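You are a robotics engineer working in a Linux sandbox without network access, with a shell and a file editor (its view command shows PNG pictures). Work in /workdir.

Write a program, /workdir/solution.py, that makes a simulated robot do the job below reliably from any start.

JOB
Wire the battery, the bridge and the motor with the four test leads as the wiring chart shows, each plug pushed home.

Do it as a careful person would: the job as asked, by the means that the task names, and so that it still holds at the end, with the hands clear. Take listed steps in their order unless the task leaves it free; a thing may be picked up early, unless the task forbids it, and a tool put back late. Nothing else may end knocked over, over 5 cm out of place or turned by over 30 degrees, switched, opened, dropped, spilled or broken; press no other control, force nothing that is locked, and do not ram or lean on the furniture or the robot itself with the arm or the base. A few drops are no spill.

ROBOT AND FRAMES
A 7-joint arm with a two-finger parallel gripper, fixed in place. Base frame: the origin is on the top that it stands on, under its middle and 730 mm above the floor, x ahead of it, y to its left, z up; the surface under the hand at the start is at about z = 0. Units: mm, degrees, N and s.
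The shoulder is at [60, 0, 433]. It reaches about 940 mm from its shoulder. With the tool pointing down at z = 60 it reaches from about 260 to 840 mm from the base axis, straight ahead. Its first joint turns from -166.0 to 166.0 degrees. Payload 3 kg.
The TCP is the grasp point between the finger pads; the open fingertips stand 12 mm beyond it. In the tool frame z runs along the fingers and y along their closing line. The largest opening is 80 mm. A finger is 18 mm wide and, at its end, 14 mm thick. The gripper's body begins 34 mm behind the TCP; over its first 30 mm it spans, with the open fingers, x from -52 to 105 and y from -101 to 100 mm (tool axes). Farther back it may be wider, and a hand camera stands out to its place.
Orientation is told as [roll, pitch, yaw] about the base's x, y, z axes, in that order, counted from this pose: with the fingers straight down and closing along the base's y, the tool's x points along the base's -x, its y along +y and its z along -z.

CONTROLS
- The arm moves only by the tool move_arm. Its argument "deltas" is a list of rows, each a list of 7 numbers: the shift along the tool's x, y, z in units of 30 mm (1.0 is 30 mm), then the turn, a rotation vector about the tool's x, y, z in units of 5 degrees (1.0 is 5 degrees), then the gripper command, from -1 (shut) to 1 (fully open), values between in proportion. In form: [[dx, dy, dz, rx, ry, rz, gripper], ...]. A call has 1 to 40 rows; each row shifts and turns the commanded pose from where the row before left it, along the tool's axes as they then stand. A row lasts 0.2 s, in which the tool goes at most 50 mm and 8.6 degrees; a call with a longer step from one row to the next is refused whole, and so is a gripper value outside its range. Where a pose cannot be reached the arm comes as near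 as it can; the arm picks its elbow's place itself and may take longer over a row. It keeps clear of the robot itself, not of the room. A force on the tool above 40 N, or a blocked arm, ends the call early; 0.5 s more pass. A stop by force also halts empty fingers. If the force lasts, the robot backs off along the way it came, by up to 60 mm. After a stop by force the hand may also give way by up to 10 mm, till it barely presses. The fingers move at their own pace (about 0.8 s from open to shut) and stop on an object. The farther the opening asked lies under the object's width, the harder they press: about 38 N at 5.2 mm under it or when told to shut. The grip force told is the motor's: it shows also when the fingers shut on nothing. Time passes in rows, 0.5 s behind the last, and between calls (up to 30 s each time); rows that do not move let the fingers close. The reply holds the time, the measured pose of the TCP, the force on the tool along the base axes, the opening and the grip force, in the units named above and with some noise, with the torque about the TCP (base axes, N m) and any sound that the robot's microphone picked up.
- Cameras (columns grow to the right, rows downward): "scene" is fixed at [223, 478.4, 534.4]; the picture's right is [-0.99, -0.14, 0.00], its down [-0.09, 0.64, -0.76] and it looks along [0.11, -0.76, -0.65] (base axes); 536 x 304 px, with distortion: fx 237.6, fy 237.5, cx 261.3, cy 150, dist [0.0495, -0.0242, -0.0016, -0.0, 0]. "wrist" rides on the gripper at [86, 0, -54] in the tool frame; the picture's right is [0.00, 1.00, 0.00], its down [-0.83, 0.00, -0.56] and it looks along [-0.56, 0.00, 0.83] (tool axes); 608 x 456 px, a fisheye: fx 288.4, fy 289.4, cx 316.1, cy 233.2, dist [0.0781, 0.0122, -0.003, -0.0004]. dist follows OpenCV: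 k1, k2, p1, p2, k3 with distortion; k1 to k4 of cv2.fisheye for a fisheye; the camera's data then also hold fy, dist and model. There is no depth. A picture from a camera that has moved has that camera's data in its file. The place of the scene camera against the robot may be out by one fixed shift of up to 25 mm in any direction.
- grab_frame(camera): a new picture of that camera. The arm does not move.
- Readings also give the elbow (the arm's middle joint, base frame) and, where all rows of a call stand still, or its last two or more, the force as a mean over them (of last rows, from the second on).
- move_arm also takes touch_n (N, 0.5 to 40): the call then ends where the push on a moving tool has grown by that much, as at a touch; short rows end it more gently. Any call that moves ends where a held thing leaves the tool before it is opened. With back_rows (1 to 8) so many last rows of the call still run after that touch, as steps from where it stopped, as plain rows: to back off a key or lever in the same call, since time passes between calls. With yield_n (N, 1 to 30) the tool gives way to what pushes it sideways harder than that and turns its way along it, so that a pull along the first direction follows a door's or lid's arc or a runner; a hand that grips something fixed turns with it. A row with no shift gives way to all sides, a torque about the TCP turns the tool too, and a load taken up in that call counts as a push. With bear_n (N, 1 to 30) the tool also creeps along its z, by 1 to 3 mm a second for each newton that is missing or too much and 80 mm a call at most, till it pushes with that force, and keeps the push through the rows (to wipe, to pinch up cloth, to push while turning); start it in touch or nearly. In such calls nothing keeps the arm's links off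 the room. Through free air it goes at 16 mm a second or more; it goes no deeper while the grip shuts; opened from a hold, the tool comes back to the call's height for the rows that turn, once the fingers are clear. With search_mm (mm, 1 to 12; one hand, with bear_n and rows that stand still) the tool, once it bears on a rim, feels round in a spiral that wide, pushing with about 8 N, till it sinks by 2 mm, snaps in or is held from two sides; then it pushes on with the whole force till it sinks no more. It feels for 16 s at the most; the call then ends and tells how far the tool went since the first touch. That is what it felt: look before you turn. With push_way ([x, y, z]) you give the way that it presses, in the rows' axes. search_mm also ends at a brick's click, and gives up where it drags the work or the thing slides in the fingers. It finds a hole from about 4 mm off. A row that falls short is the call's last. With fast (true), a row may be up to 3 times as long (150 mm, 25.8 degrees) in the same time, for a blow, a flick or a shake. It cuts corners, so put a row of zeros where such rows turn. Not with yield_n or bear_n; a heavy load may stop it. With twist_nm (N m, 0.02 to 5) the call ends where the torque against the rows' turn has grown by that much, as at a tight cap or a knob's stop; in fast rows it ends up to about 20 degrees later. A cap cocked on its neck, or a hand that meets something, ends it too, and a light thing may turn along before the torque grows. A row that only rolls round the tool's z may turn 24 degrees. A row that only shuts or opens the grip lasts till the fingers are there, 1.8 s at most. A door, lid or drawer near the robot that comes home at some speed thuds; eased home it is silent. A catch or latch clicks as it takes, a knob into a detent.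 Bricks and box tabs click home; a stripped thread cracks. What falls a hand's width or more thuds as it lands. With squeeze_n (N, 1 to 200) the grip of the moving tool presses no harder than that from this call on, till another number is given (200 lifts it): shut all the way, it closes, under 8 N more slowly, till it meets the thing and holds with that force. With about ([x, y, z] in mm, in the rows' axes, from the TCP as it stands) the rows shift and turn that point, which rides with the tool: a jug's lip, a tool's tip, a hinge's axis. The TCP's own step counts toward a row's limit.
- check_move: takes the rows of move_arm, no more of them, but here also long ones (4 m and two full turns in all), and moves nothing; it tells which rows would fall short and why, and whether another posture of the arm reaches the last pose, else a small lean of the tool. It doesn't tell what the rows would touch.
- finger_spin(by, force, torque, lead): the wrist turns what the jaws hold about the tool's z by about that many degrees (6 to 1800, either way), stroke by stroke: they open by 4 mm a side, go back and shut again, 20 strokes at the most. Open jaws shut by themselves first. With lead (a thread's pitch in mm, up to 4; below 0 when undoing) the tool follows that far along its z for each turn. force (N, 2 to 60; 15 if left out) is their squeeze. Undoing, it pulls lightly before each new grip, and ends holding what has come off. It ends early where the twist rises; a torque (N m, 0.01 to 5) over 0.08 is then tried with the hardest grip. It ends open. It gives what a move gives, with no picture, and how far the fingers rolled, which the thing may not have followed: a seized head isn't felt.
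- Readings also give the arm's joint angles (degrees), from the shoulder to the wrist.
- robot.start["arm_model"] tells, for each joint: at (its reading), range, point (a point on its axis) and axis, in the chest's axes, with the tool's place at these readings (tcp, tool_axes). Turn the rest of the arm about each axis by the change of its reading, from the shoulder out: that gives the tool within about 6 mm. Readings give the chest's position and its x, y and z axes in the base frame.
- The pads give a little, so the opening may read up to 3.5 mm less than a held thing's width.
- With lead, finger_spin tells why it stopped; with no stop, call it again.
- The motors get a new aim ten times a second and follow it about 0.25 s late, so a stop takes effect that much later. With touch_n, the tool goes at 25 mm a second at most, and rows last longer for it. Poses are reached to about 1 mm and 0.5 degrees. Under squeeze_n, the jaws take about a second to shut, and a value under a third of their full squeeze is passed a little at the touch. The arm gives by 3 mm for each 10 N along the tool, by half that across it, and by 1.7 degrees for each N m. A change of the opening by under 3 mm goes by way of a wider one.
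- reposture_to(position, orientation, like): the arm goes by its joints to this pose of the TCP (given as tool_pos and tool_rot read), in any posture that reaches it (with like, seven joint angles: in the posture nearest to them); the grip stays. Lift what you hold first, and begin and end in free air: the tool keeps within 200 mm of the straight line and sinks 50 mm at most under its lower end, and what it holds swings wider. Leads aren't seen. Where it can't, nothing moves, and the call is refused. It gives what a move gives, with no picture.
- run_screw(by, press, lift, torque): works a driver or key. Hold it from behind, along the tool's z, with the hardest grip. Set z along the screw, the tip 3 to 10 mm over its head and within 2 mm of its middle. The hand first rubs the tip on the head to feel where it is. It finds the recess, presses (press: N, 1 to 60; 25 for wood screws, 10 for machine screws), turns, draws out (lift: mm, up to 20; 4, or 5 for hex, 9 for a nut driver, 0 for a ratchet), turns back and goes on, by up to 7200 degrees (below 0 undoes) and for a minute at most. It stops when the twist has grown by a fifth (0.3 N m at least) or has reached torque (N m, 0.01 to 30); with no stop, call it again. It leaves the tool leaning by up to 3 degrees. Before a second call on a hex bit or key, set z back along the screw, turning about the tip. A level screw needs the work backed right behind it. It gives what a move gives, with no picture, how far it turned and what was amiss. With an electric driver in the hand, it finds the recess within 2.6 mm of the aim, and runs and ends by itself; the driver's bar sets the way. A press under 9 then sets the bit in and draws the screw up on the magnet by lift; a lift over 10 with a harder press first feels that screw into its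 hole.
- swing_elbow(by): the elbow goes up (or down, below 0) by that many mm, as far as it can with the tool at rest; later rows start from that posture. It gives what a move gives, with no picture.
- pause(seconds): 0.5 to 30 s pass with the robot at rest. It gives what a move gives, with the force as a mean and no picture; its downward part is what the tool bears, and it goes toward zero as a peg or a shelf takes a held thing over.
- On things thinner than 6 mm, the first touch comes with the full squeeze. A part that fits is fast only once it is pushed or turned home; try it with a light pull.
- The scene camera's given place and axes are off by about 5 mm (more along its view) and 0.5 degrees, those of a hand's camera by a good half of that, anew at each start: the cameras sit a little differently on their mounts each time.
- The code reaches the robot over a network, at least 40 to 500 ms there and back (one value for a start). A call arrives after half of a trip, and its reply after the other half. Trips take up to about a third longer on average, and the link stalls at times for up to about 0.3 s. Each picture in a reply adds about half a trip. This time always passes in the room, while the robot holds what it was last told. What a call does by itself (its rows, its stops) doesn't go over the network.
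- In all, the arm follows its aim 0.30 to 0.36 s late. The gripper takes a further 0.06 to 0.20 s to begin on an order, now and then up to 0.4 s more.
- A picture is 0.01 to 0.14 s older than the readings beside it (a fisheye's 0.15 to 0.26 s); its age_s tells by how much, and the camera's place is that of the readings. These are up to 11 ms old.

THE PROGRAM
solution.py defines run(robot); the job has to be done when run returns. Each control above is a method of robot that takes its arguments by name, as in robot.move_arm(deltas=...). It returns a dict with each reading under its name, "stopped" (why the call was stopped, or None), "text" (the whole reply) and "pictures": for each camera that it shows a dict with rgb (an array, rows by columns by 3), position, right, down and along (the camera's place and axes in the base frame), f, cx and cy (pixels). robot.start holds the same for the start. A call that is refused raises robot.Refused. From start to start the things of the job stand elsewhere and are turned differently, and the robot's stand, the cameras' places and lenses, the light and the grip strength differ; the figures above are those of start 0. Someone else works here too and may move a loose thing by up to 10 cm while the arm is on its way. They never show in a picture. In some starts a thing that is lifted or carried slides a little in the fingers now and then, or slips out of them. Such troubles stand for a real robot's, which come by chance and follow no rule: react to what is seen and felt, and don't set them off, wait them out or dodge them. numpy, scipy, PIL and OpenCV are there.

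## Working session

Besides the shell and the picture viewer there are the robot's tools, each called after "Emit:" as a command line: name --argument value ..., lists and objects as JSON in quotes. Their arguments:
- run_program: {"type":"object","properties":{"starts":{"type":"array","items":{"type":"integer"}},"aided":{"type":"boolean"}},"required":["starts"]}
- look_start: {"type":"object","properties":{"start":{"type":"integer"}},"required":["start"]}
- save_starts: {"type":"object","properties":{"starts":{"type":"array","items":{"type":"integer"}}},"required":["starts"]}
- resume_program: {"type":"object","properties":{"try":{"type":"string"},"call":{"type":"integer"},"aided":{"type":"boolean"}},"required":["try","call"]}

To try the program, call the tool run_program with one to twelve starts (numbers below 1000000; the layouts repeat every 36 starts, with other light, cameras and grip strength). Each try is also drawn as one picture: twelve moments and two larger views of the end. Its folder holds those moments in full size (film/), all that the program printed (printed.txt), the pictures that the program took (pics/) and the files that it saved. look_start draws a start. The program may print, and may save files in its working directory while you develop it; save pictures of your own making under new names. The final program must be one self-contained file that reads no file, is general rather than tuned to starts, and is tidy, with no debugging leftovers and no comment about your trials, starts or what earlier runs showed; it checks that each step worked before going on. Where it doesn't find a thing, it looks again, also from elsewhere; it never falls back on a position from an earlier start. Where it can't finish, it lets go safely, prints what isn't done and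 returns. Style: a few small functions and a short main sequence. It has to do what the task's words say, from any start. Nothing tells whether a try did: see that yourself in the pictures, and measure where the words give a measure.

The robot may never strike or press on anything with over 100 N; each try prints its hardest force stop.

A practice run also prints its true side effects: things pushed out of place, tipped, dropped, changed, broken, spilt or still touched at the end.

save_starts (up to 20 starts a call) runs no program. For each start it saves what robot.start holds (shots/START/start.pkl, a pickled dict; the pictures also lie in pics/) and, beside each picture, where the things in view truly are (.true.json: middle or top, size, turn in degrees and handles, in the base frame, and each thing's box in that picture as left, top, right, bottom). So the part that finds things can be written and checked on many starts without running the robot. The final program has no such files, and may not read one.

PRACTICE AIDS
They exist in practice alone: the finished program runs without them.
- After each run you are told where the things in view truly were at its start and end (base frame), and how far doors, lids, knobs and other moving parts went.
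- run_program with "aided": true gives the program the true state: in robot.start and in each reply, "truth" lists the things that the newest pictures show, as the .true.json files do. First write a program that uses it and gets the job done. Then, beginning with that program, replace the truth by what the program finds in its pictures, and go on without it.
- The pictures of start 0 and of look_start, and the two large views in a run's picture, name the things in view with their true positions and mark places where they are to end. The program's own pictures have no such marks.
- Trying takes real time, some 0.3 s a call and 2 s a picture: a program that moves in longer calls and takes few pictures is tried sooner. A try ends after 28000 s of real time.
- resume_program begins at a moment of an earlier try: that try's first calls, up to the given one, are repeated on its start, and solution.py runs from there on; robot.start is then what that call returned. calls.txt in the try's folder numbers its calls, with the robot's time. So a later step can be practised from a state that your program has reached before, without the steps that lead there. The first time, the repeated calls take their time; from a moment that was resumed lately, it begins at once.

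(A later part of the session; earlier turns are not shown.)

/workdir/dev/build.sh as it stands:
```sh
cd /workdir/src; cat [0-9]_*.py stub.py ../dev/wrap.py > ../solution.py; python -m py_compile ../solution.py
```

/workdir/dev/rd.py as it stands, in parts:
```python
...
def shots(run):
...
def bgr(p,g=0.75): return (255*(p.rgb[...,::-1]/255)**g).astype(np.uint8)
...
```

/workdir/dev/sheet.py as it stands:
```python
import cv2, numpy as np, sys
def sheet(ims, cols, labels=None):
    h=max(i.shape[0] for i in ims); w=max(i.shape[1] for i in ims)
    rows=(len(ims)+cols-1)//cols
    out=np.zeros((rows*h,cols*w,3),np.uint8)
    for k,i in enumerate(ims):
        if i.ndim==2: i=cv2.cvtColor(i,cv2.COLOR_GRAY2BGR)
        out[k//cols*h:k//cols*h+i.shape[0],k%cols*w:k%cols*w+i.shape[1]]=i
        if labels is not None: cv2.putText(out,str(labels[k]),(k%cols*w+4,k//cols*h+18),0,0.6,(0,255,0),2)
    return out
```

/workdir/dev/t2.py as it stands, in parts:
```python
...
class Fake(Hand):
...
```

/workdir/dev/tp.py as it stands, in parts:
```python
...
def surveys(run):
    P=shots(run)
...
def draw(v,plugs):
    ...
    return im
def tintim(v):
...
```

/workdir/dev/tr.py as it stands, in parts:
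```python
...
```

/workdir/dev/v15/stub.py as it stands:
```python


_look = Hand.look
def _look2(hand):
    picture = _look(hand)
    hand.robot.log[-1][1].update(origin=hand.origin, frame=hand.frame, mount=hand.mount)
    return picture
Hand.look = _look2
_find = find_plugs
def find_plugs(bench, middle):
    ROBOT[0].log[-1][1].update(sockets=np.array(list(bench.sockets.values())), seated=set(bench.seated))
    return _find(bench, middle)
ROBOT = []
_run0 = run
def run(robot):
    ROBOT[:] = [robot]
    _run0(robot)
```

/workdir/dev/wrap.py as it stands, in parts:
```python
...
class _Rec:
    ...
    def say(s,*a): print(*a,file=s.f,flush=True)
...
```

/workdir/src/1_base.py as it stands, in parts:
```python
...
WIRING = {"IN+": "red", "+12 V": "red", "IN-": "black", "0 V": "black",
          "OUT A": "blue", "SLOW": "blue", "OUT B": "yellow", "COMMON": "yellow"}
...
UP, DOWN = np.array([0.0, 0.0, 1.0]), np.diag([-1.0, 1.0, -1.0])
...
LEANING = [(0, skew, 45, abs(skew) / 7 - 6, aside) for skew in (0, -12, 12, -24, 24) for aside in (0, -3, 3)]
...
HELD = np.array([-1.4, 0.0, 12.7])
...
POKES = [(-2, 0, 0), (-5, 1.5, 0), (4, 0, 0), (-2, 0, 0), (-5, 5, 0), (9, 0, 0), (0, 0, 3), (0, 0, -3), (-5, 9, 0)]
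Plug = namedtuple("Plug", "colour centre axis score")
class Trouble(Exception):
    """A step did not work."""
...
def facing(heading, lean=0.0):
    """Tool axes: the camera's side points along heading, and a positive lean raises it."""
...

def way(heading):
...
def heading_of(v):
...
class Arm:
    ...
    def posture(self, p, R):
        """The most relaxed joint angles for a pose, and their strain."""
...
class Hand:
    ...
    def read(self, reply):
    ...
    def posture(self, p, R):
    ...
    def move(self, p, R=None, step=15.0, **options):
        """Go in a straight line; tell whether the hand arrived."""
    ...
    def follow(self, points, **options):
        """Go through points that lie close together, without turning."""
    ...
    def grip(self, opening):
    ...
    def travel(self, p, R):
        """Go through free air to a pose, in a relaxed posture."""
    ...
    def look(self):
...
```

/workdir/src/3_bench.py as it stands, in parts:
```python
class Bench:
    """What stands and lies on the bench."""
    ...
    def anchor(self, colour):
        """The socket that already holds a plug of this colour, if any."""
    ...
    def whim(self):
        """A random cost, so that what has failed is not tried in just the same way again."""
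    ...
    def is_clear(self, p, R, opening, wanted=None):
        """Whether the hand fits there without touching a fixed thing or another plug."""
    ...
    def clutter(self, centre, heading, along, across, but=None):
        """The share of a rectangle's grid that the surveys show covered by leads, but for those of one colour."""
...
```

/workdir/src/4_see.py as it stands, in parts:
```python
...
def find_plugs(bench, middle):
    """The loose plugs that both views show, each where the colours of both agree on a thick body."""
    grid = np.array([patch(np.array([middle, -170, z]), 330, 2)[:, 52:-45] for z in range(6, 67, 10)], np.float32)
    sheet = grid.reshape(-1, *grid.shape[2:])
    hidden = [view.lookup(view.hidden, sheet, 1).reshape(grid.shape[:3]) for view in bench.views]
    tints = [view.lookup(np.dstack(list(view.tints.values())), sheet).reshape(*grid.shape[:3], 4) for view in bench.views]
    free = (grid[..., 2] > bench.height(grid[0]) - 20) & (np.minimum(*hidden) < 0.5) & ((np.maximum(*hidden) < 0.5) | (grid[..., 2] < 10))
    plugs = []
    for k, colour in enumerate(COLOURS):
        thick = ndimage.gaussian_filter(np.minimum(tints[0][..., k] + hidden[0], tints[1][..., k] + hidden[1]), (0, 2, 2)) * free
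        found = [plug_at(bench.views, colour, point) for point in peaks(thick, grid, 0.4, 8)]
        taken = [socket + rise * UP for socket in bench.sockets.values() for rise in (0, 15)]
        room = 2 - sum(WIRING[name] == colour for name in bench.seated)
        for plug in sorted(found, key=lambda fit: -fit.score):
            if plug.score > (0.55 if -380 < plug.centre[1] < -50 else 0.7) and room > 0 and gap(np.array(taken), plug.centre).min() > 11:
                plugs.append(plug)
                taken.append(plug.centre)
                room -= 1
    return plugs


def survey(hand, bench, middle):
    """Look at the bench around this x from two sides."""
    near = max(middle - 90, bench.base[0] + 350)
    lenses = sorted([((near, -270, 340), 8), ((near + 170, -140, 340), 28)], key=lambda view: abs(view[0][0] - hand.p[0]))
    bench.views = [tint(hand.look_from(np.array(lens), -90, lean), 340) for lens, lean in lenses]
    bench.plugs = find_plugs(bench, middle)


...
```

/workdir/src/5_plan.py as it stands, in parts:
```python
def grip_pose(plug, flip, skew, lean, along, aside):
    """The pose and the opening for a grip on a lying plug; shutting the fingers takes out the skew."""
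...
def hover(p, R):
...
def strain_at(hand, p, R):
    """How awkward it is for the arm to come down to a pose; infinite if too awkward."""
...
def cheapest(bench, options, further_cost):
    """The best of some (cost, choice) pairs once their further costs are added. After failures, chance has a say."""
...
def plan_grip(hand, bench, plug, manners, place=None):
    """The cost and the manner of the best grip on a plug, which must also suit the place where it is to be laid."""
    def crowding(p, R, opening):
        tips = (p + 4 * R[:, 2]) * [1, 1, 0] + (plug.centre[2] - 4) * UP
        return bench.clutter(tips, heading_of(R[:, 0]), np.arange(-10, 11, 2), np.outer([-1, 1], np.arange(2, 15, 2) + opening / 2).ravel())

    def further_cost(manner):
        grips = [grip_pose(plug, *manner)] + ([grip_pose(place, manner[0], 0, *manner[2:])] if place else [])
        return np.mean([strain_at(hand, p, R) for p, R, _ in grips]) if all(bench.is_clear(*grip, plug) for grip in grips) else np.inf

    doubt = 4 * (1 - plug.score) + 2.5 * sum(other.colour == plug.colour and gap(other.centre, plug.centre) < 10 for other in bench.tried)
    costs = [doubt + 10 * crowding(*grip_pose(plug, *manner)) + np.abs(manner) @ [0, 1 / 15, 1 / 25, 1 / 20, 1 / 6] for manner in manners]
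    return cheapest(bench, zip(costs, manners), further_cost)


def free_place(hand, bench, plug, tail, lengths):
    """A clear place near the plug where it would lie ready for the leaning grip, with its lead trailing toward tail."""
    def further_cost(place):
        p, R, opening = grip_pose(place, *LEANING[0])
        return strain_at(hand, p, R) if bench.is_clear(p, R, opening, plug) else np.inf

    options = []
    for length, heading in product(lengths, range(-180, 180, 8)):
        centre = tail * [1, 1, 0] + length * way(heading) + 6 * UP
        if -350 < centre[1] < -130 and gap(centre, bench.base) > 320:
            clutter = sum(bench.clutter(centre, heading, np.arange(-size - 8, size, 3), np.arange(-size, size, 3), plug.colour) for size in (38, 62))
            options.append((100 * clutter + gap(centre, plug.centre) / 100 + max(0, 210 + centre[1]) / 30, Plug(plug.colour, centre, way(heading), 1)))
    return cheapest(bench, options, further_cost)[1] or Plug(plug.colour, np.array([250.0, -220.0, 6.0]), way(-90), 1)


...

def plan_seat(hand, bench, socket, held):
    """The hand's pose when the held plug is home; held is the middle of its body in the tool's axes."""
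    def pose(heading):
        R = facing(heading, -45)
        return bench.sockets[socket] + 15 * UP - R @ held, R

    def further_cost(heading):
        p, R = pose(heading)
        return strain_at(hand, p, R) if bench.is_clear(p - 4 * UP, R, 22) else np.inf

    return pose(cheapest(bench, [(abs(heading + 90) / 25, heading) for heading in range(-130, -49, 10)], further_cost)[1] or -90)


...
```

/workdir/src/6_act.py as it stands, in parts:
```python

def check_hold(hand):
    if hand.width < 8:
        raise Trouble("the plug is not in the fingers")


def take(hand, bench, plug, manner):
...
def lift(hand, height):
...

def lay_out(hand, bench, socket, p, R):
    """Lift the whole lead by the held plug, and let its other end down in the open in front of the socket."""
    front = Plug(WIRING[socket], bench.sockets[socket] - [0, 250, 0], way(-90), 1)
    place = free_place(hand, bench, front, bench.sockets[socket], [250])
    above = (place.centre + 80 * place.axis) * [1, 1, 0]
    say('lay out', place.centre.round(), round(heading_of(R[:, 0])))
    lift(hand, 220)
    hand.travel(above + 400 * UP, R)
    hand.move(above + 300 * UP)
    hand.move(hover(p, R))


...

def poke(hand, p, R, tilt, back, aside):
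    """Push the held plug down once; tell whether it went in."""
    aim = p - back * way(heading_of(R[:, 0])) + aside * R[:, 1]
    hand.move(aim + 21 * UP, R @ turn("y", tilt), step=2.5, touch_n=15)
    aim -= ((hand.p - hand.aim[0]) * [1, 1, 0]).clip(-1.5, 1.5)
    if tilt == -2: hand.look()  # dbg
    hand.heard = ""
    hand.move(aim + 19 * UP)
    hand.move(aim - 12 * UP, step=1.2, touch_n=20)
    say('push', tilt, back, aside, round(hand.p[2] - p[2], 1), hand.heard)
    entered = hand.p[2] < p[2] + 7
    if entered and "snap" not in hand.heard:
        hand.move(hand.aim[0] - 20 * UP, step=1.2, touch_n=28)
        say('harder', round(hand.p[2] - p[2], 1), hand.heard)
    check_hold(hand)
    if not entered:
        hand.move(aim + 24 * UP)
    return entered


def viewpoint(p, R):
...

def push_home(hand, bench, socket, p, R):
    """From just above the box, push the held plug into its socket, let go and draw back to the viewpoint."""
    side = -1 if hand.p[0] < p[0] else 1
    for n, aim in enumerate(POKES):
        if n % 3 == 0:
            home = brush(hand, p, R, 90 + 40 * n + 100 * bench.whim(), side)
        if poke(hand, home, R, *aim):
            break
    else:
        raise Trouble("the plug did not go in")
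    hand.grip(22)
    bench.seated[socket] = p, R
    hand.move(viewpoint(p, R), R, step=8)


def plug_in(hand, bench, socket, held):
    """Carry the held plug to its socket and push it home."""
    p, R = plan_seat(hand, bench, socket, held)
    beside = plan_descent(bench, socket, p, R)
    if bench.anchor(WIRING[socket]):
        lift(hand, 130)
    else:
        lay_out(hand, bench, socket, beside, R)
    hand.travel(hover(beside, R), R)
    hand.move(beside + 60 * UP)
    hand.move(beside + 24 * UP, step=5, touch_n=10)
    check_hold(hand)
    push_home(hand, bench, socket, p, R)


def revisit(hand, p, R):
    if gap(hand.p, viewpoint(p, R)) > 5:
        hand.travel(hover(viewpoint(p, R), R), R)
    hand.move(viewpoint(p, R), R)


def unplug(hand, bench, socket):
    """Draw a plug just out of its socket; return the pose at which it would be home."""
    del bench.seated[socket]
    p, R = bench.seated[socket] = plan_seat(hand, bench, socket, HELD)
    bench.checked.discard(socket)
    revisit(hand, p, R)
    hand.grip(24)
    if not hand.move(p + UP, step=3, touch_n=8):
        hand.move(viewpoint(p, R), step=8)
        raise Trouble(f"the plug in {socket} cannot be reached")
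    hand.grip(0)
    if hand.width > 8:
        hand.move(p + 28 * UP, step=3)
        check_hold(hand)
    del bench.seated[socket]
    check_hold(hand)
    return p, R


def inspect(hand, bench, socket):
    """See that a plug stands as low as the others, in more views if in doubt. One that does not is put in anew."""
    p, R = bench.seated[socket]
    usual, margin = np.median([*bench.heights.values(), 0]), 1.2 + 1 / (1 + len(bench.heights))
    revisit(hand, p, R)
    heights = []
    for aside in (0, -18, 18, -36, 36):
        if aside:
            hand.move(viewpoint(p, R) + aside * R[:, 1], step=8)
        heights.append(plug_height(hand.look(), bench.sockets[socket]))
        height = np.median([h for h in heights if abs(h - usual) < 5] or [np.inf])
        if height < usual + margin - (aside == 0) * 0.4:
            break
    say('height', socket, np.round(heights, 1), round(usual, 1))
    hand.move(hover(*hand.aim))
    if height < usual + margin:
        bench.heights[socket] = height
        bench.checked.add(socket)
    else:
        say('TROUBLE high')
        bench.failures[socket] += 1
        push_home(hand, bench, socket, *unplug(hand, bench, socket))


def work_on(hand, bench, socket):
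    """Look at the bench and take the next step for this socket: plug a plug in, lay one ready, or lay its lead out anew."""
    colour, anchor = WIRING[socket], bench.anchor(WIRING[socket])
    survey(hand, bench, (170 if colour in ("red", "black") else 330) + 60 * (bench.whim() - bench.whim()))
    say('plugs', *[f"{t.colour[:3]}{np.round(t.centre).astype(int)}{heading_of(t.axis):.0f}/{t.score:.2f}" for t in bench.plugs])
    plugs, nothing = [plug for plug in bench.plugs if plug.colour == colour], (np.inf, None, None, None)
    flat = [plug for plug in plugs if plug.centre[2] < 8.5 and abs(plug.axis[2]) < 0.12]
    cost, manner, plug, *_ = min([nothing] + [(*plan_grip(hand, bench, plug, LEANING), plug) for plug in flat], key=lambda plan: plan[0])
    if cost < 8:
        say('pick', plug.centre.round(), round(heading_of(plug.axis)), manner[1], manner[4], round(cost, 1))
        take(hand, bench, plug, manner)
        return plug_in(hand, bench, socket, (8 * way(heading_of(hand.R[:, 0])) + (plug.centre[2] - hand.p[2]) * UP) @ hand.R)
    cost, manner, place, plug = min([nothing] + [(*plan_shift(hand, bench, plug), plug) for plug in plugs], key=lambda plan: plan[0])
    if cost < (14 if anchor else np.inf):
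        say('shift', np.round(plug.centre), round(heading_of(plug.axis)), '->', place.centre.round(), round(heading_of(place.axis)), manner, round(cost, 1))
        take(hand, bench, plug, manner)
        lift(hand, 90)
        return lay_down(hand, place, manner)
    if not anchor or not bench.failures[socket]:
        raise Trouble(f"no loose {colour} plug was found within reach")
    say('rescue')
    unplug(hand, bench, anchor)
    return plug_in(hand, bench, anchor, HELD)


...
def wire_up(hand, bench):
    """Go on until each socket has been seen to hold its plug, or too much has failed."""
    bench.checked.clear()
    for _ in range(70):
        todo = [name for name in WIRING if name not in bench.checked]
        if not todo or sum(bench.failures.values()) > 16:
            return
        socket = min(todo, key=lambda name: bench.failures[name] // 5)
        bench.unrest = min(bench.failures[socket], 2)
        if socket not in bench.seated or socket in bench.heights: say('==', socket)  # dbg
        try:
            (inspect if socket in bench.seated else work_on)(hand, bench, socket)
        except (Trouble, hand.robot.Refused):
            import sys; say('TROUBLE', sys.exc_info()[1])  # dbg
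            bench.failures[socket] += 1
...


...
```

View /workdir/dev/a.png

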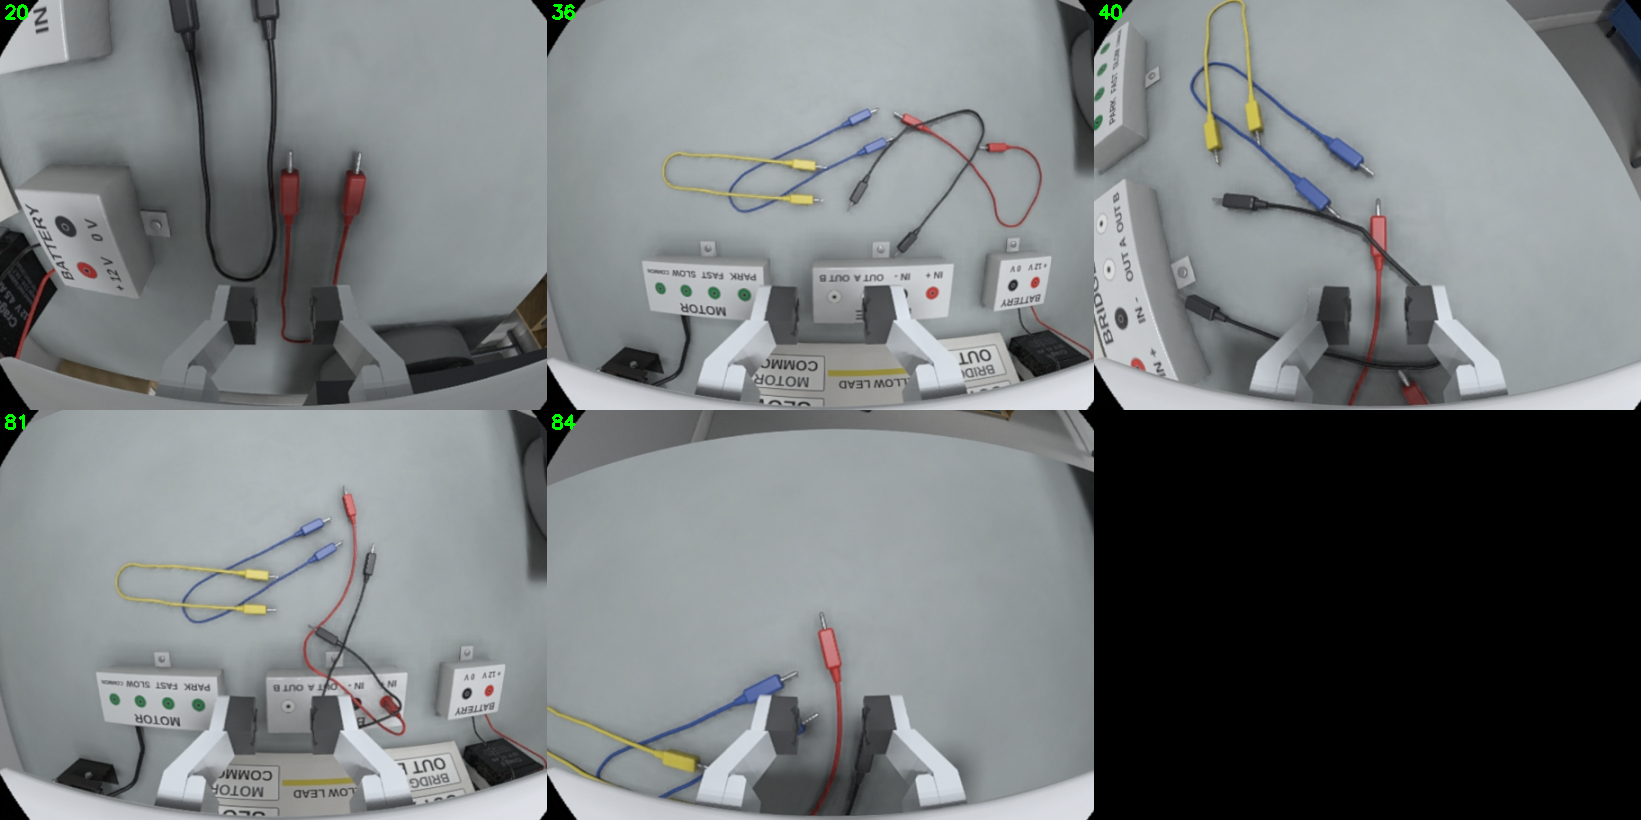

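```bash
cd /workdir; python - <<'E'
def sub(f,a,b):
    s=open(f).read(); assert s.count(a)==1,(f,a,s.count(a)); open(f,'w').write(s.replace(a,b))
def cut(f,a,b,new):
    s=open(f).read(); i=s.index(a); j=s.index(b,i) if b else len(s); open(f,'w').write(s[:i]+new+s[j:])
P='src/5_plan.py'; A='src/6_act.py'; S='src/4_see.py'
cut(P,'def plan_seat',None,'''def plan_seat(hand, bench, socket, held, liked=-90):
    """The hand's pose when the held plug is home; held is the middle of its body in the tool's axes."""
    def pose(heading):
        R = facing(heading, -45)
        return bench.sockets[socket] + 15 * UP - R @ held, R

    def further_cost(heading):
        p, R = pose(heading)
        return strain_at(hand, p, R) if bench.is_clear(p - 4 * UP, R, 22) else np.inf

    return pose(cheapest(bench, [(abs(heading - liked) / 20, heading) for heading in range(-130, -39, 10)], further_cost)[1] or -90)
''')
cut(P,'    def crowding','    def further_cost(manner)','''    def crowding(p, R, opening):
        tips, heading, along = (p + 4 * R[:, 2]) * [1, 1, 0] + (plug.centre[2] - 4) * UP, heading_of(R[:, 0]), np.arange(-10, 11, 2)
        under = bench.clutter(tips, heading, along, np.outer([-1, 1], np.arange(2, 15, 2) + opening / 2).ravel())
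        return 12 * under + 25 * bench.clutter(tips, heading, along, np.linspace(-1, 1, 13) * opening / 2, plug.colour)

''')
sub(P,'doubt + 10 * crowding','doubt + crowding')
sub(P,'-350 < centre[1] < -130','-360 < centre[1] < -130')
sub(S,'[:, 52:-45]','[:, 44:-45]')
sub(S,'-380 < plug.centre[1]','-390 < plug.centre[1]')
sub(S,'''def survey(hand, bench, middle):
    """Look at the bench around this x from two sides."""''','''def survey(hand, bench, middle, front):
    """Look at the bench around this x from two sides, and by so much farther to the front."""''')
sub(S,'((near, -270, 340), 8), ((near + 170, -140, 340), 28)','((near, -270 - front, 340), 8), ((near + 170, -140 - front, 340), 28)')
cut(A,'def lay_out','def poke','''def lay_out(hand, bench, socket, held):
    """Lift the whole lead by the held plug, let its other end down far in front, and drag it low to the socket.

    The lead is then taut, and with the hand turned it passes beside the fingers, not under the plug. Return the hand's pose for home.
    """
    front = Plug(WIRING[socket], bench.sockets[socket] + 350 * way(-98), way(-98), 1)
    line = free_place(hand, bench, front, bench.sockets[socket], [350]).axis
    p, R = plan_seat(hand, bench, socket, held, heading_of(line) + 50)
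    say('lay out', round(heading_of(line)), round(heading_of(R[:, 0])))
    far = (p + 465 * line) * [1, 1, 0]
    lift(hand, 220)
    hand.travel(far + 440 * UP, R)
    hand.move(far + 310 * UP)
    hand.move(p + 200 * line + 110 * UP, step=20)
    hand.travel(*hand.aim)
    hand.move(p + 110 * line + 28 * UP)
    hand.move(p + 15 * line + 26 * UP, step=5, touch_n=10)
    return p, R


def carry(hand, bench, socket, held):
    """Bring the second plug of a lead over its socket; after a failure from higher up, so that the lead falls otherwise."""
    p, R = plan_seat(hand, bench, socket, held)
    lift(hand, 130)
    hand.travel(hover(p, R) + 45 * bench.unrest * UP, R)
    hand.move(p + [0, 12 * bench.unrest, 60 + 45 * bench.unrest])
    hand.move(p + [0, 12 * bench.unrest, 36])
    return p, R


def brush(hand, p, R, start):
    """Feel for the box's top and skim the pin around the socket, to brush leads aside. Return p at the height that was felt."""
    ring = p + 10 * np.array([way(start + angle) for angle in range(0, 406, 18)])
    hand.move(ring[0] + 24 * UP, R, step=4, touch_n=8)
    hand.look()  # dbg
    hand.move(ring[0] + 8 * UP, step=1.2, touch_n=4)
    felt = (hand.p[2] - p[2] - 15) * UP
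    check_hold(hand)
    ok = hand.follow(ring + felt + 16.3 * UP, touch_n=8)
    say('brush', round(felt[2], 1), '' if ok else 'stopped')
    return p + felt.clip(-3, 4)


''')
cut(A,'def push_home','def revisit','''def plug_in(hand, bench, socket, held):
    """Bring the held plug to its socket, push it home, let go and draw back to the viewpoint."""
    p, R = (carry if bench.anchor(WIRING[socket]) else lay_out)(hand, bench, socket, held)
    for n, aim in enumerate(POKES):
        if n % 3 == 0:
            home = brush(hand, p, R, -70 + 40 * n + 100 * bench.whim())
        if poke(hand, home, R, *aim):
            break
    else:
        raise Trouble("the plug did not go in")
    hand.grip(22)
    bench.seated[socket] = p, R
    hand.move(viewpoint(p, R), R, step=8)


''')
sub(A,'''def unplug(hand, bench, socket):
    """Draw a plug just out of its socket; return the pose at which it would be home."""
''','''def replug(hand, bench, socket):
    """Take a plug out of its socket and put it in anew."""
    bench.failures[socket] += 1
    bench.unrest = min(bench.failures[socket], 2)
''')
sub(A,'''    check_hold(hand)
    return p, R


def inspect''','''    check_hold(hand)
    plug_in(hand, bench, socket, HELD)


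def inspect''')
sub(A,'''        bench.failures[socket] += 1
        push_home(hand, bench, socket, *unplug(hand, bench, socket))
''','''        replug(hand, bench, socket)
''')
sub(A,'''    unplug(hand, bench, anchor)
    return plug_in(hand, bench, anchor, HELD)
''','''    return replug(hand, bench, anchor)
''')
sub(A,"60 * (bench.whim() - bench.whim()))","60 * (bench.whim() - bench.whim()), 50 if anchor and bench.failures[socket] % 2 == 0 else 0)")
sub(A,'''        socket = min(todo''','''        if hand.reply["clock"] > 1250: return  # dbg
        socket = min(todo''')
E
sh dev/build.sh; cd dev; cat > r3.py <<'E'
from t2 import *
hand=Fake('016_start28'); hand.frame=np.eye(3)
X=np.array([0,42,168,210,252,294,408,450,492,534.])
for by in (-180,-290,-400):
    hand.origin=np.array([222,-by,0.]); bench=Bench(np.c_[X,0*X,0*X+40],-hand.origin); bench.clutter=lambda *a:0; row=[]
    for s in ('IN+','IN-','OUT A','OUT B'):
        front=Plug('red',bench.sockets[s]+350*way(-98),way(-98),1); line=free_place(hand,bench,front,bench.sockets[s],[350]).axis
        p,R=plan_seat(hand,bench,s,HELD,heading_of(line)+50); far=(p+465*line)*[1,1,0]
        row.append(f'{s} {heading_of(line):.0f}/{heading_of(R[:,0]):.0f} '+','.join(f'{hand.posture(q,R)[1]:.1f}' for q in (far+440*UP,far+310*UP,p+200*line+110*UP,p+110*line+28*UP,p)))
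        bench.seated[s]=0
    print(by,*row,sep=' | ')
# inner clutter statistics at first surveys
for run in ('016_start34','015_start21','015_start9','015_start28','015_start4','015_start5'):
    hand=Fake(run); bench,mid=next(surveys(run)); bench.plugs=find_plugs(bench,mid); o=[]
    for p in bench.plugs:
        q,R,op=grip_pose(p,*LEANING[0]); tips=(q+4*R[:,2])*[1,1,0]+2*UP; al=np.arange(-10,11,2); h=heading_of(R[:,0])
        o.append(f"{p.colour[:3]}{p.centre[0]:.0f},{p.centre[1]:.0f}:{12*bench.clutter(tips,h,al,np.outer([-1,1],np.arange(2,15,2)+op/2).ravel()):.1f}+{25*bench.clutter(tips,h,al,np.linspace(-1,1,13)*op/2,p.colour):.1f}")
    print(run,*o)
E
python r3.py
```

```text
-180 | IN+ -92/-40 0.0,0.0,0.0,0.1,0.2 | IN- -100/-50 0.0,0.0,0.1,0.1,0.2 | OUT A -100/-50 0.0,0.0,0.0,0.1,0.2 | OUT B -100/-50 0.0,0.0,0.1,0.1,0.1
-290 | IN+ -92/-40 0.0,0.0,0.1,0.1,0.2 | IN- -100/-50 0.0,0.0,0.1,0.2,0.3 | OUT A -100/-50 0.0,0.0,0.1,0.2,0.2 | OUT B -100/-50 0.0,0.0,0.1,0.1,0.2
-400 | IN+ -100/-50 0.0,0.2,0.3,0.3,0.3 | IN- -100/-50 0.0,0.0,0.2,0.3,0.3 | OUT A -100/-50 0.0,0.0,0.2,0.2,0.2 | OUT B -100/-50 0.0,0.0,0.1,0.2,0.2
016_start34 red62,-191:0.0+0.4 red59,-148:0.6+2.7 bla173,-126:0.0+0.0 bla166,-85:0.0+0.0 blu243,-186:0.0+0.1 blu262,-223:0.0+0.9 yel337,-118:1.6+1.3 yel333,-162:1.9+0.8
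015_start21 red276,-128:0.0+0.0 red269,-87:0.0+0.0 bla166,-133:2.6+0.0 bla155,-92:1.9+0.2 blu224,-172:0.0+0.5 blu222,-215:0.0+1.4 yel407,-134:0.0+0.2 yel413,-93:0.1+0.0
015_start9 red212,-226:0.0+0.9 red225,-186:0.0+0.6 bla155,-108:0.0+0.0 bla143,-147:0.1+5.3 blu345,-215:0.0+0.6 blu321,-181:0.0+0.2 yel366,-111:0.0+0.4 yel345,-74:0.0+0.0
015_start28 red223,-228:0.0+0.8 red201,-264:0.0+1.1 bla102,-92:0.0+0.0 bla80,-58:0.2+0.0 blu367,-237:2.8+1.5 blu348,-218:3.0+0.7 yel266,-162:0.0+0.7 yel265,-120:0.0+0.4
015_start4 red244,-231:0.0+1.2 red258,-191:0.0+0.9 bla133,-105:0.0+0.0 bla120,-145:1.2+2.4 blu278,-143:0.0+0.3 blu286,-102:0.0+0.0 yel380,-152:1.3+0.4 yel378,-110:0.0+0.2
015_start5 red216,-221:0.0+1.1 red192,-256:0.0+1.8 bla196,-91:0.0+0.0 bla188,-132:0.0+0.0 blu371,-220:0.0+0.6 blu350,-257:0.0+1.2 yel295,-178:0.0+0.5 yel295,-136:0.0+0.5
```

```bash
cd /workdir; python - <<'E'
f='src/5_plan.py'; s=open(f).read()
s=s.replace('''        return 12 * under + 25 * bench.clutter(tips, heading, along, np.linspace(-1, 1, 13) * opening / 2, plug.colour)
''','''        between = bench.clutter(tips, heading, along, np.linspace(-1, 1, 13) * opening / 2, plug.colour)
        return 12 * under + 40 * max(0, between - 0.04)
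''')
open(f,'w').write(s)
E
sh dev/build.sh
```

```text
(no output)
```

Emit:
run_program --starts '[26,34]' --aided true

```text
start 26: the program ran to its end; ended at 768 s after 416 calls; force stops 0; side effects: none; picture: runs/017_start26/film.png
truly, at the start (base frame, mm): red test lead middle [343.0, 227.0, 2.0]; red test plug middle [461.0, 194.0, 6.0], turned -95.0 degrees; red test plug middle [465.0, 236.0, 6.0], turned -96.0 degrees; black test lead middle [241.0, 278.0, 2.0]; black test plug middle [363.0, 269.0, 6.0], turned -84.0 degrees; black test plug middle [358.0, 311.0, 6.0], turned -84.0 degrees; blue test lead middle [775.0, 249.0, 2.0]; blue test plug middle [655.0, 227.0, 6.0], turned 91.0 degrees; blue test plug middle [654.0, 269.0, 6.0], turned 91.0 degrees; yellow test lead middle [662.0, 248.0, 3.0]; yellow test plug middle [545.0, 219.0, 6.0], turned 94.0 degrees; yellow test plug middle [542.0, 261.0, 6.0], turned 94.0 degrees
truly, at the end (base frame, mm): red test lead middle [298.0, 372.0, 50.0]; red test plug middle [390.0, 383.0, 53.0], turned -140.0 degrees; red test plug middle [222.0, 383.0, 53.0], turned 10.0 degrees; black test lead middle [347.0, 328.0, 63.0]; black test plug middle [432.0, 383.0, 53.0], turned -48.0 degrees; black test plug middle [264.0, 383.0, 53.0], turned 100.0 degrees; blue test lead middle [581.0, 392.0, 69.0]; blue test plug middle [474.0, 383.0, 53.0], turned -139.0 degrees; blue test plug middle [714.0, 382.0, 53.0], turned 90.0 degrees; yellow test lead middle [552.0, 76.0, 20.0]; yellow test plug middle [527.0, 199.0, 6.0], turned 156.0 degrees; yellow test plug middle [543.0, 185.0, 6.0], turned 139.0 degrees; wiring chart middle [532.0, 571.0, 133.0], turned 2.0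 degrees
Not done: no yellow plug was seen to be home in OUT B.
Not done: no yellow plug was seen to be home in COMMON.

start 34: the program ran to its end; ended at 695 s after 364 calls; force stops 0; side effects: none; picture: runs/017_start34/film.png
truly, at the start (base frame, mm): red test lead middle [155.0, -164.0, 2.0]; red test plug middle [143.0, -286.0, 6.0], turned -176.0 degrees; red test plug middle [185.0, -283.0, 6.0], turned -176.0 degrees; black test lead middle [218.0, -273.0, 2.0]; black test plug middle [208.0, -396.0, 6.0], turned -170.0 degrees; black test plug middle [249.0, -389.0, 6.0], turned -170.0 degrees; blue test lead middle [182.0, -579.0, 2.0]; blue test plug middle [110.0, -481.0, 6.0], turned 27.0 degrees; blue test plug middle [147.0, -462.0, 6.0], turned 25.0 degrees; yellow test lead middle [181.0, -673.0, 4.0]; yellow test plug middle [172.0, -551.0, 6.0], turned -7.0 degrees; yellow test plug middle [216.0, -555.0, 6.0], turned -3.0 degrees
truly, at the end (base frame, mm): red test lead middle [316.0, -314.0, 53.0]; red test plug middle [333.0, -222.0, 53.0], turned -70.0 degrees; red test plug middle [333.0, -390.0, 53.0], turned 130.0 degrees; black test lead middle [354.0, -333.0, 57.0]; black test plug middle [333.0, -432.0, 53.0], turned 130.0 degrees; black test plug middle [333.0, -264.0, 53.0], turned -80.0 degrees; blue test lead middle [319.0, -575.0, 63.0]; blue test plug middle [333.0, -714.0, 53.0], turned -89.0 degrees; blue test plug middle [333.0, -474.0, 53.0], turned 131.0 degrees; yellow test lead middle [332.0, -628.0, 77.0]; yellow test plug middle [333.0, -756.0, 53.0], turned 180.0 degrees; yellow test plug middle [333.0, -516.0, 53.0], turned 140.0 degrees; wiring chart middle [524.0, -455.0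, 133.0], turned -91.0 degrees
```

```bash
cd /workdir/dev; python tr.py 017_start26 017_start34 -a | grep -vE '^[0-9]+ [^|]*\|h [^|]*$' | cut -c1-250 | head -32; python - <<'E'
from rd import *
T=[];lab=[]
for run in ('017_start26','017_start34'):
    tr=open(f'/workdir/runs/{run}/trace.txt').read().split('\n'); P={p.i:p for p in shots(run)}
    for k,l in enumerate(tr):
        if l.startswith('lay out'):
            g=[int(x.split()[0]) for x in tr[k:k+40] if 'grab_frame' in x]
            for i in g[1:2]: T.append(cv2.resize(bgr(P[i],.6)[60:420,100:560],None,fx=.9,fy=.9)); lab.append(f'{run[9:]}/{i}')
cv2.imwrite('a.png',sheet(T,4,lab))
E
```

```text
--- 017_start26
12 IN+|pick [237 -189 6] -5 0 0 4.0|close [0.7 -0.2 0] 0 0.97|lay out -100 -50|brush 0.1|push -2 0 0 0.8 snap|h IN+ [-0.2] 0.0
46 +12 V|pick [116 -289 6] -95 0 0 2.7|close [0.4 0.5 0] 0 0.97|brush 0.0|push -2 0 0 0.6 snap|h +12 V [-0.2] -0.1
78 IN-|pick [139 -114 6] 6 -12 0 4.3|close [0.1 0.8 0] 0 0.79|lay out -100 -50|brush -0.7|push -2 0 0 14.9|push -5 1.5 0 14.5|push 4 0 0 14.9|brush -0.8|push -2 0 0 14.9|push -5 5 0 6.2|harder 3.3|h IN- [3 2.5 3 2.5 3.3] -0.2|T: high|lay out -108 -50
170 0 V|pick [113 -337 6] -101 0 0 3.1|close [-0.6 1.7 0] 0 0.81|brush -0.6|push -2 0 0 0.7 snap|h 0 V [-1] -0.2
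202 OUT A|shift [436 -156 6] -180 -> [388 -268 6] -148 (0,0,0,0,-3) 3.4|close [1.1 0.5 0] 1 0.95
221 OUT A|pick [387 -267 6] -150 0 0 2.5|close [-0.6 1.2 0] 0 0.94|lay out -100 -50|brush -1.1|push -2 0 0 14.7|push -5 1.5 0 0.4 snap|h OUT A [-0.6] -0.2
258 SLOW|pick [154 -302 6] -94 -12 0 5.0|close [0.4 1.8 0] 0 0.88|brush -1.5|push -2 0 0 0.6 snap|h SLOW [-0.7] -0.2
287 OUT B|T: no loose yellow plug was found within reach
294 OUT B|pick [329 -276 6] -80 0 0 4.6|close [0.4 -16.8 0] -4 0.62|T: the yellow plug is not where it was
303 OUT B|shift [327 -279 15] -83 -> [289 -282 6] -100 (0,0,0,0,0) 4.5|close [2.1 -18.3 0] 0 0.66|T: the yellow plug is not where it was
312 OUT B|T: no loose yellow plug was found within reach
318 OUT B|shift [328 -280 13] -82 -> [254 -270 6] -116 (180,0,0,0,0) 7.8|close [3.1 -15.3 0] 0 0.57|T: the yellow plug is not where it was
327 COMMON|T: no loose yellow plug was found within reach
333 COMMON|T: no loose yellow plug was found within reach
339 COMMON|T: no loose yellow plug was found within reach
345 COMMON|shift [334 -374 58] -87 -> [253 -353 6] -124 (0,0,0,0,0) 2.9|close [2.1 7.7 0] 2 0.63|T: the yellow plug is not where it was
354 COMMON|shift [332 -360 56] -87 -> [286 -359 6] -108 (0,0,0,0,0) 3.6|close [4.3 -12.7 0] 0 0.65|T: the yellow plug is not where it was
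363 OUT B|T: no loose yellow plug was found within reach
369 OUT B|T: no loose yellow plug was found within reach
375 OUT B|T: no loose yellow plug was found within reach
381 OUT B|pick [322 -202 6] 88 24 3 6.4|close [1.1 1.5 0] 0 0.68|T: something is in the fingers' way
392 OUT B|pick [321 -238 6] 100 0 0 4.5|close [2.3 -7.2 0] 0 0.68|T: the yellow plug is not where it was
402 COMMON|pick [321 -238 6] 99 12 0 7.3|close [2.3 -8 0] 0 0.69|T: the yellow plug is not where it was|real 1478.34
--- 017_start34
12 IN+|shift [59 -148 6] 5 -> [194 -216 6] -12 (0,0,0,0,-3) 4.7|close [0.2 -0.4 0] -1 0.94
32 IN+|pick [191 -216 6] -39 0 0 3.8|close [-0.3 -0.3 0] 0 0.97|lay out -100 -50|brush -1.0|push -2 0 0 14.4|push -5 1.5 0 0.4 snap|h IN+ [-0.4] 0.0
70 +12 V|pick [75 -304 6] -96 0 0 3.0|close [-0.1 0.1 0] 1 0.97|brush 0.0|push -2 0 0 1.2 snap|h +12 V [0.1] -0.2
102 IN-|shift [173 -126 6] 11 -> [151 -227 6] -36 (180,0,0,0,0) 1.6|close [1.2 0.6 0] -1 0.9
121 IN-|pick [149 -224 6] -33 0 0 4.5|close [-0.1 -0.6 0] 0 0.8|lay out -100 -50|brush 0.9|push -2 0 0 14.3|push -5 1.5 0 0.3 snap|h IN- [1.9 0.9] 0.0
161 0 V|pick [167 -299 6] -97 0 0 3.2|close [-0.4 0.2 0] 0 0.82|brush -0.6|push -2 0 0 0.8 snap|h 0 V [-0.4] 0.1
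192 OUT A|pick [242 -185 6] -155 0 0 2.4|close [0.6 0 0] 1 0.91|lay out -100 -50|brush -0.1|push -2 0 0 0.5 snap|h OUT A [-0.1] 0.0
```

View /workdir/dev/a.png

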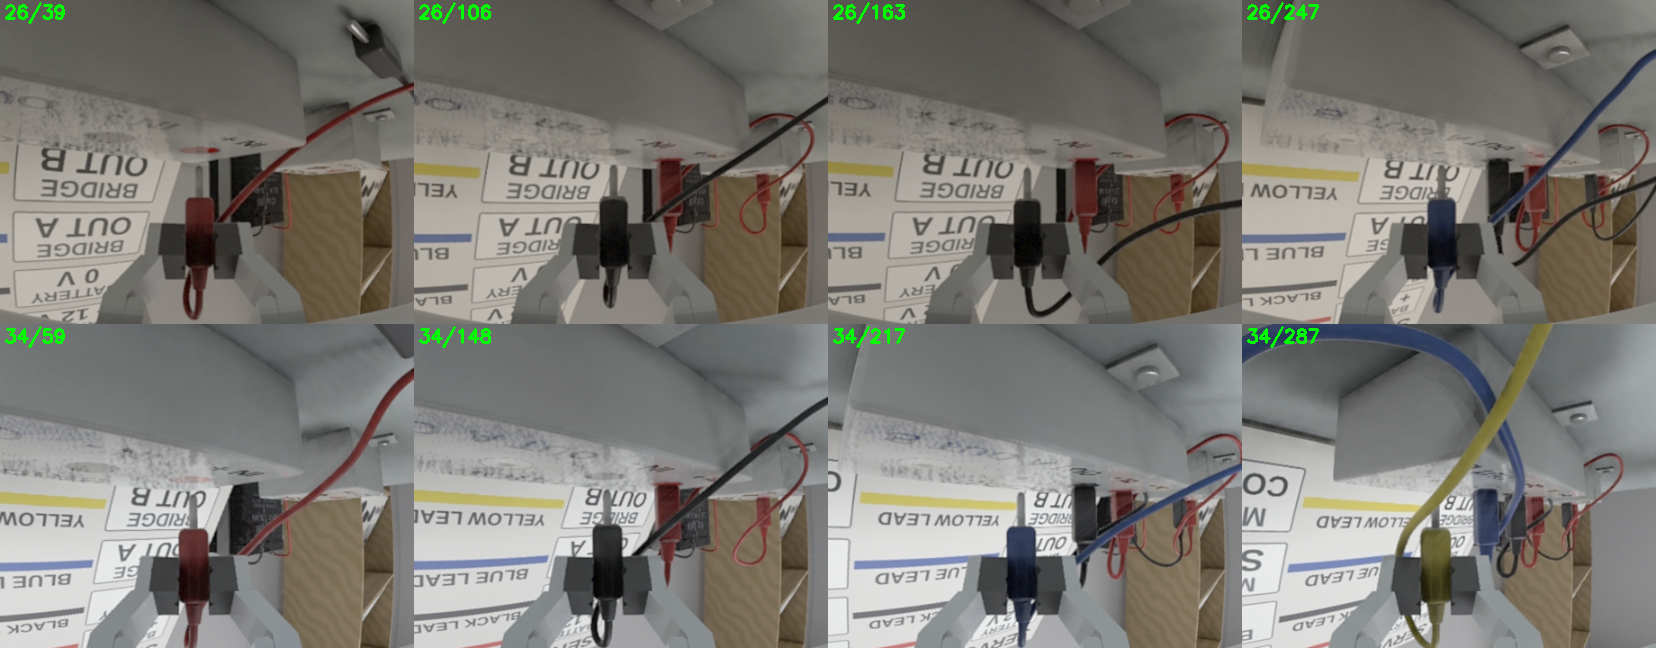

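```bash
cd /workdir/dev; python inh.py 017_start26 017_start34 | cut -c1-120; cat > sv.py <<'E'
from tp import *
run=sys.argv[1]; want=[int(a) for a in sys.argv[2:]]; T=[];lab=[]
for bench,mid in surveys(run):
    if any(0<=bench.views[1].i-w<9 for w in want):
        pl=find_plugs(bench,mid)
        print(bench.views[1].i,[f'{p.colour[:3]}{p.centre.round()}{heading_of(p.axis):.0f}/{p.score:.2f}' for p in pl],'TRUE',[f'{t.colour[:3]}{t.centre.round()}{heading_of(t.axis):.0f}t{t.score}' for t in bench.views[1].true if t.score>20])
        for v in bench.views: T+= [draw(v,pl)[:340],tintim(v)[:340]]; lab+=[v.i,'']
cv2.imwrite('a.png',sheet(T,2,lab))
E
python sv.py 017_start26 287
```

```text
017_start26 mount [ 0.9 -1.9 -4.9  0.  -0.2  0.2] socket err [ 0.7  0.3 13.4] [0.5 0.5 0.2]

  24:red z16.2 s10.5 n10.2 t90 -> s10.9 n9.7 y0.1 t0 h-50 e[10.3 -4.8] 0.8 snap -> s10.7 n9.8 y-0.4 t2 h-50 e[0.6 0.8] 0
  58:red z15.7 s10.6 n9.7 t90 -> s10.4 n10.0 y0.3 t3 h-80 e[10.2  0.2] 0.6 snap -> s10.0 n9.2 y-0.3 t1 h-80 e[ 0.8 -1.2]
  91:bla z16.5 s9.3 n10.5 t90 -> s11.0 n8.4 y-0.4 t14 h-50 e[12.4 -3.9] 14.9 -> s10.4 n8.6 y0.2 t12 h-50 e[ 1.5 -1.3] 14
  182:bla z16.8 s9.6 n10.8 t90 -> s10.0 n10.0 y0.0 t1 h-80 e[11.2  0.1] 0.7 snap -> s9.8 n10.1 y0.3 t1 h-80 e[ 0.8 -1.2]
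  233:blu z15.8 s10.0 n9.8 t89 -> s10.6 n8.4 y0.5 t10 h-50 e[11.8 -4.7] 14.7 -> s10.1 n8.1 y-0.1 t9 h-50 e[ 0.8 -0.6] 14
  269:blu z16.8 s8.9 n10.8 t90 -> s9.2 n10.2 y0.2 t1 h-90 e[9. 3.] 0.6 snap -> s9.0 n10.6 y-0.2 t1 h-90 e[-1. -1.] 0.6 s
017_start34 mount [-0.4  0.8  1.3  0.2 -0.  -0.4] socket err [ 0.4 -0.5 12.5] [0.4 0.2 0.1]

  44:red z16.6 s10.0 n10.6 t90 -> s10.6 n9.8 y-0.0 t5 h-50 e[11. -4.] 14.4 -> s10.5 n8.8 y-0.1 t3 h-50 e[ 0.8 -0.6] 14.4
  82:red z16.4 s9.7 n10.4 t90 -> s11.4 n8.7 y0.5 t7 h-70 e[11.  -1.9] 1.2 snap -> s11.9 n8.7 y-0.3 t5 h-70 e[ 0.6 -1.3] 
  133:bla z15.9 s11.5 n9.9 t90 -> s11.7 n8.1 y0.3 t7 h-50 e[11.  -3.9] 14.3 -> s12.0 n8.4 y0.5 t5 h-50 e[ 1.5 -1.3] 14.3
  172:bla z15.8 s10.3 n9.8 t90 -> s10.7 n8.7 y-0.1 t3 h-80 e[11.4  1. ] 0.8 snap -> s10.5 n9.2 y0.4 t1 h-80 e[-0.2 -1. ]
  204:blu z16.7 s11.1 n10.7 t91 -> s11.4 n9.5 y-0.5 t4 h-50 e[10.2 -3.4] 0.5 snap -> s11.7 n10.6 y-0.2 t2 h-50 e[-0.8  0
  235:blu z15.5 s9.8 n8.5 t88 -> s9.3 n8.4 y0.0 t2 h-90 e[10.  4.] 12.2 -> s9.5 n8.4 y-0.5 t4 h-90 e[-1.  0.] 12.2 
  273:yel z15.6 s9.8 n9.6 t90 -> s11.2 n7.7 y0.3 t9 h-40 e[10.9 -5.2] 14.9 -> s10.5 n8.1 y-0.5 t7 h-40 e[0.8 0.6] 14.9 
  309:yel z15.7 s10.8 n9.7 t90 -> s11.0 n9.7 y0.5 t1 h-90 e[9. 3.] 0.7 snap -> s11.2 n10.0 y0.4 t1 h-90 e[-3. -1.] 0.7 s
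292 [] TRUE ['yel[ 307. -183.    6.]-111t90', 'yel[ 324. -196.    6.]-131t90']
```

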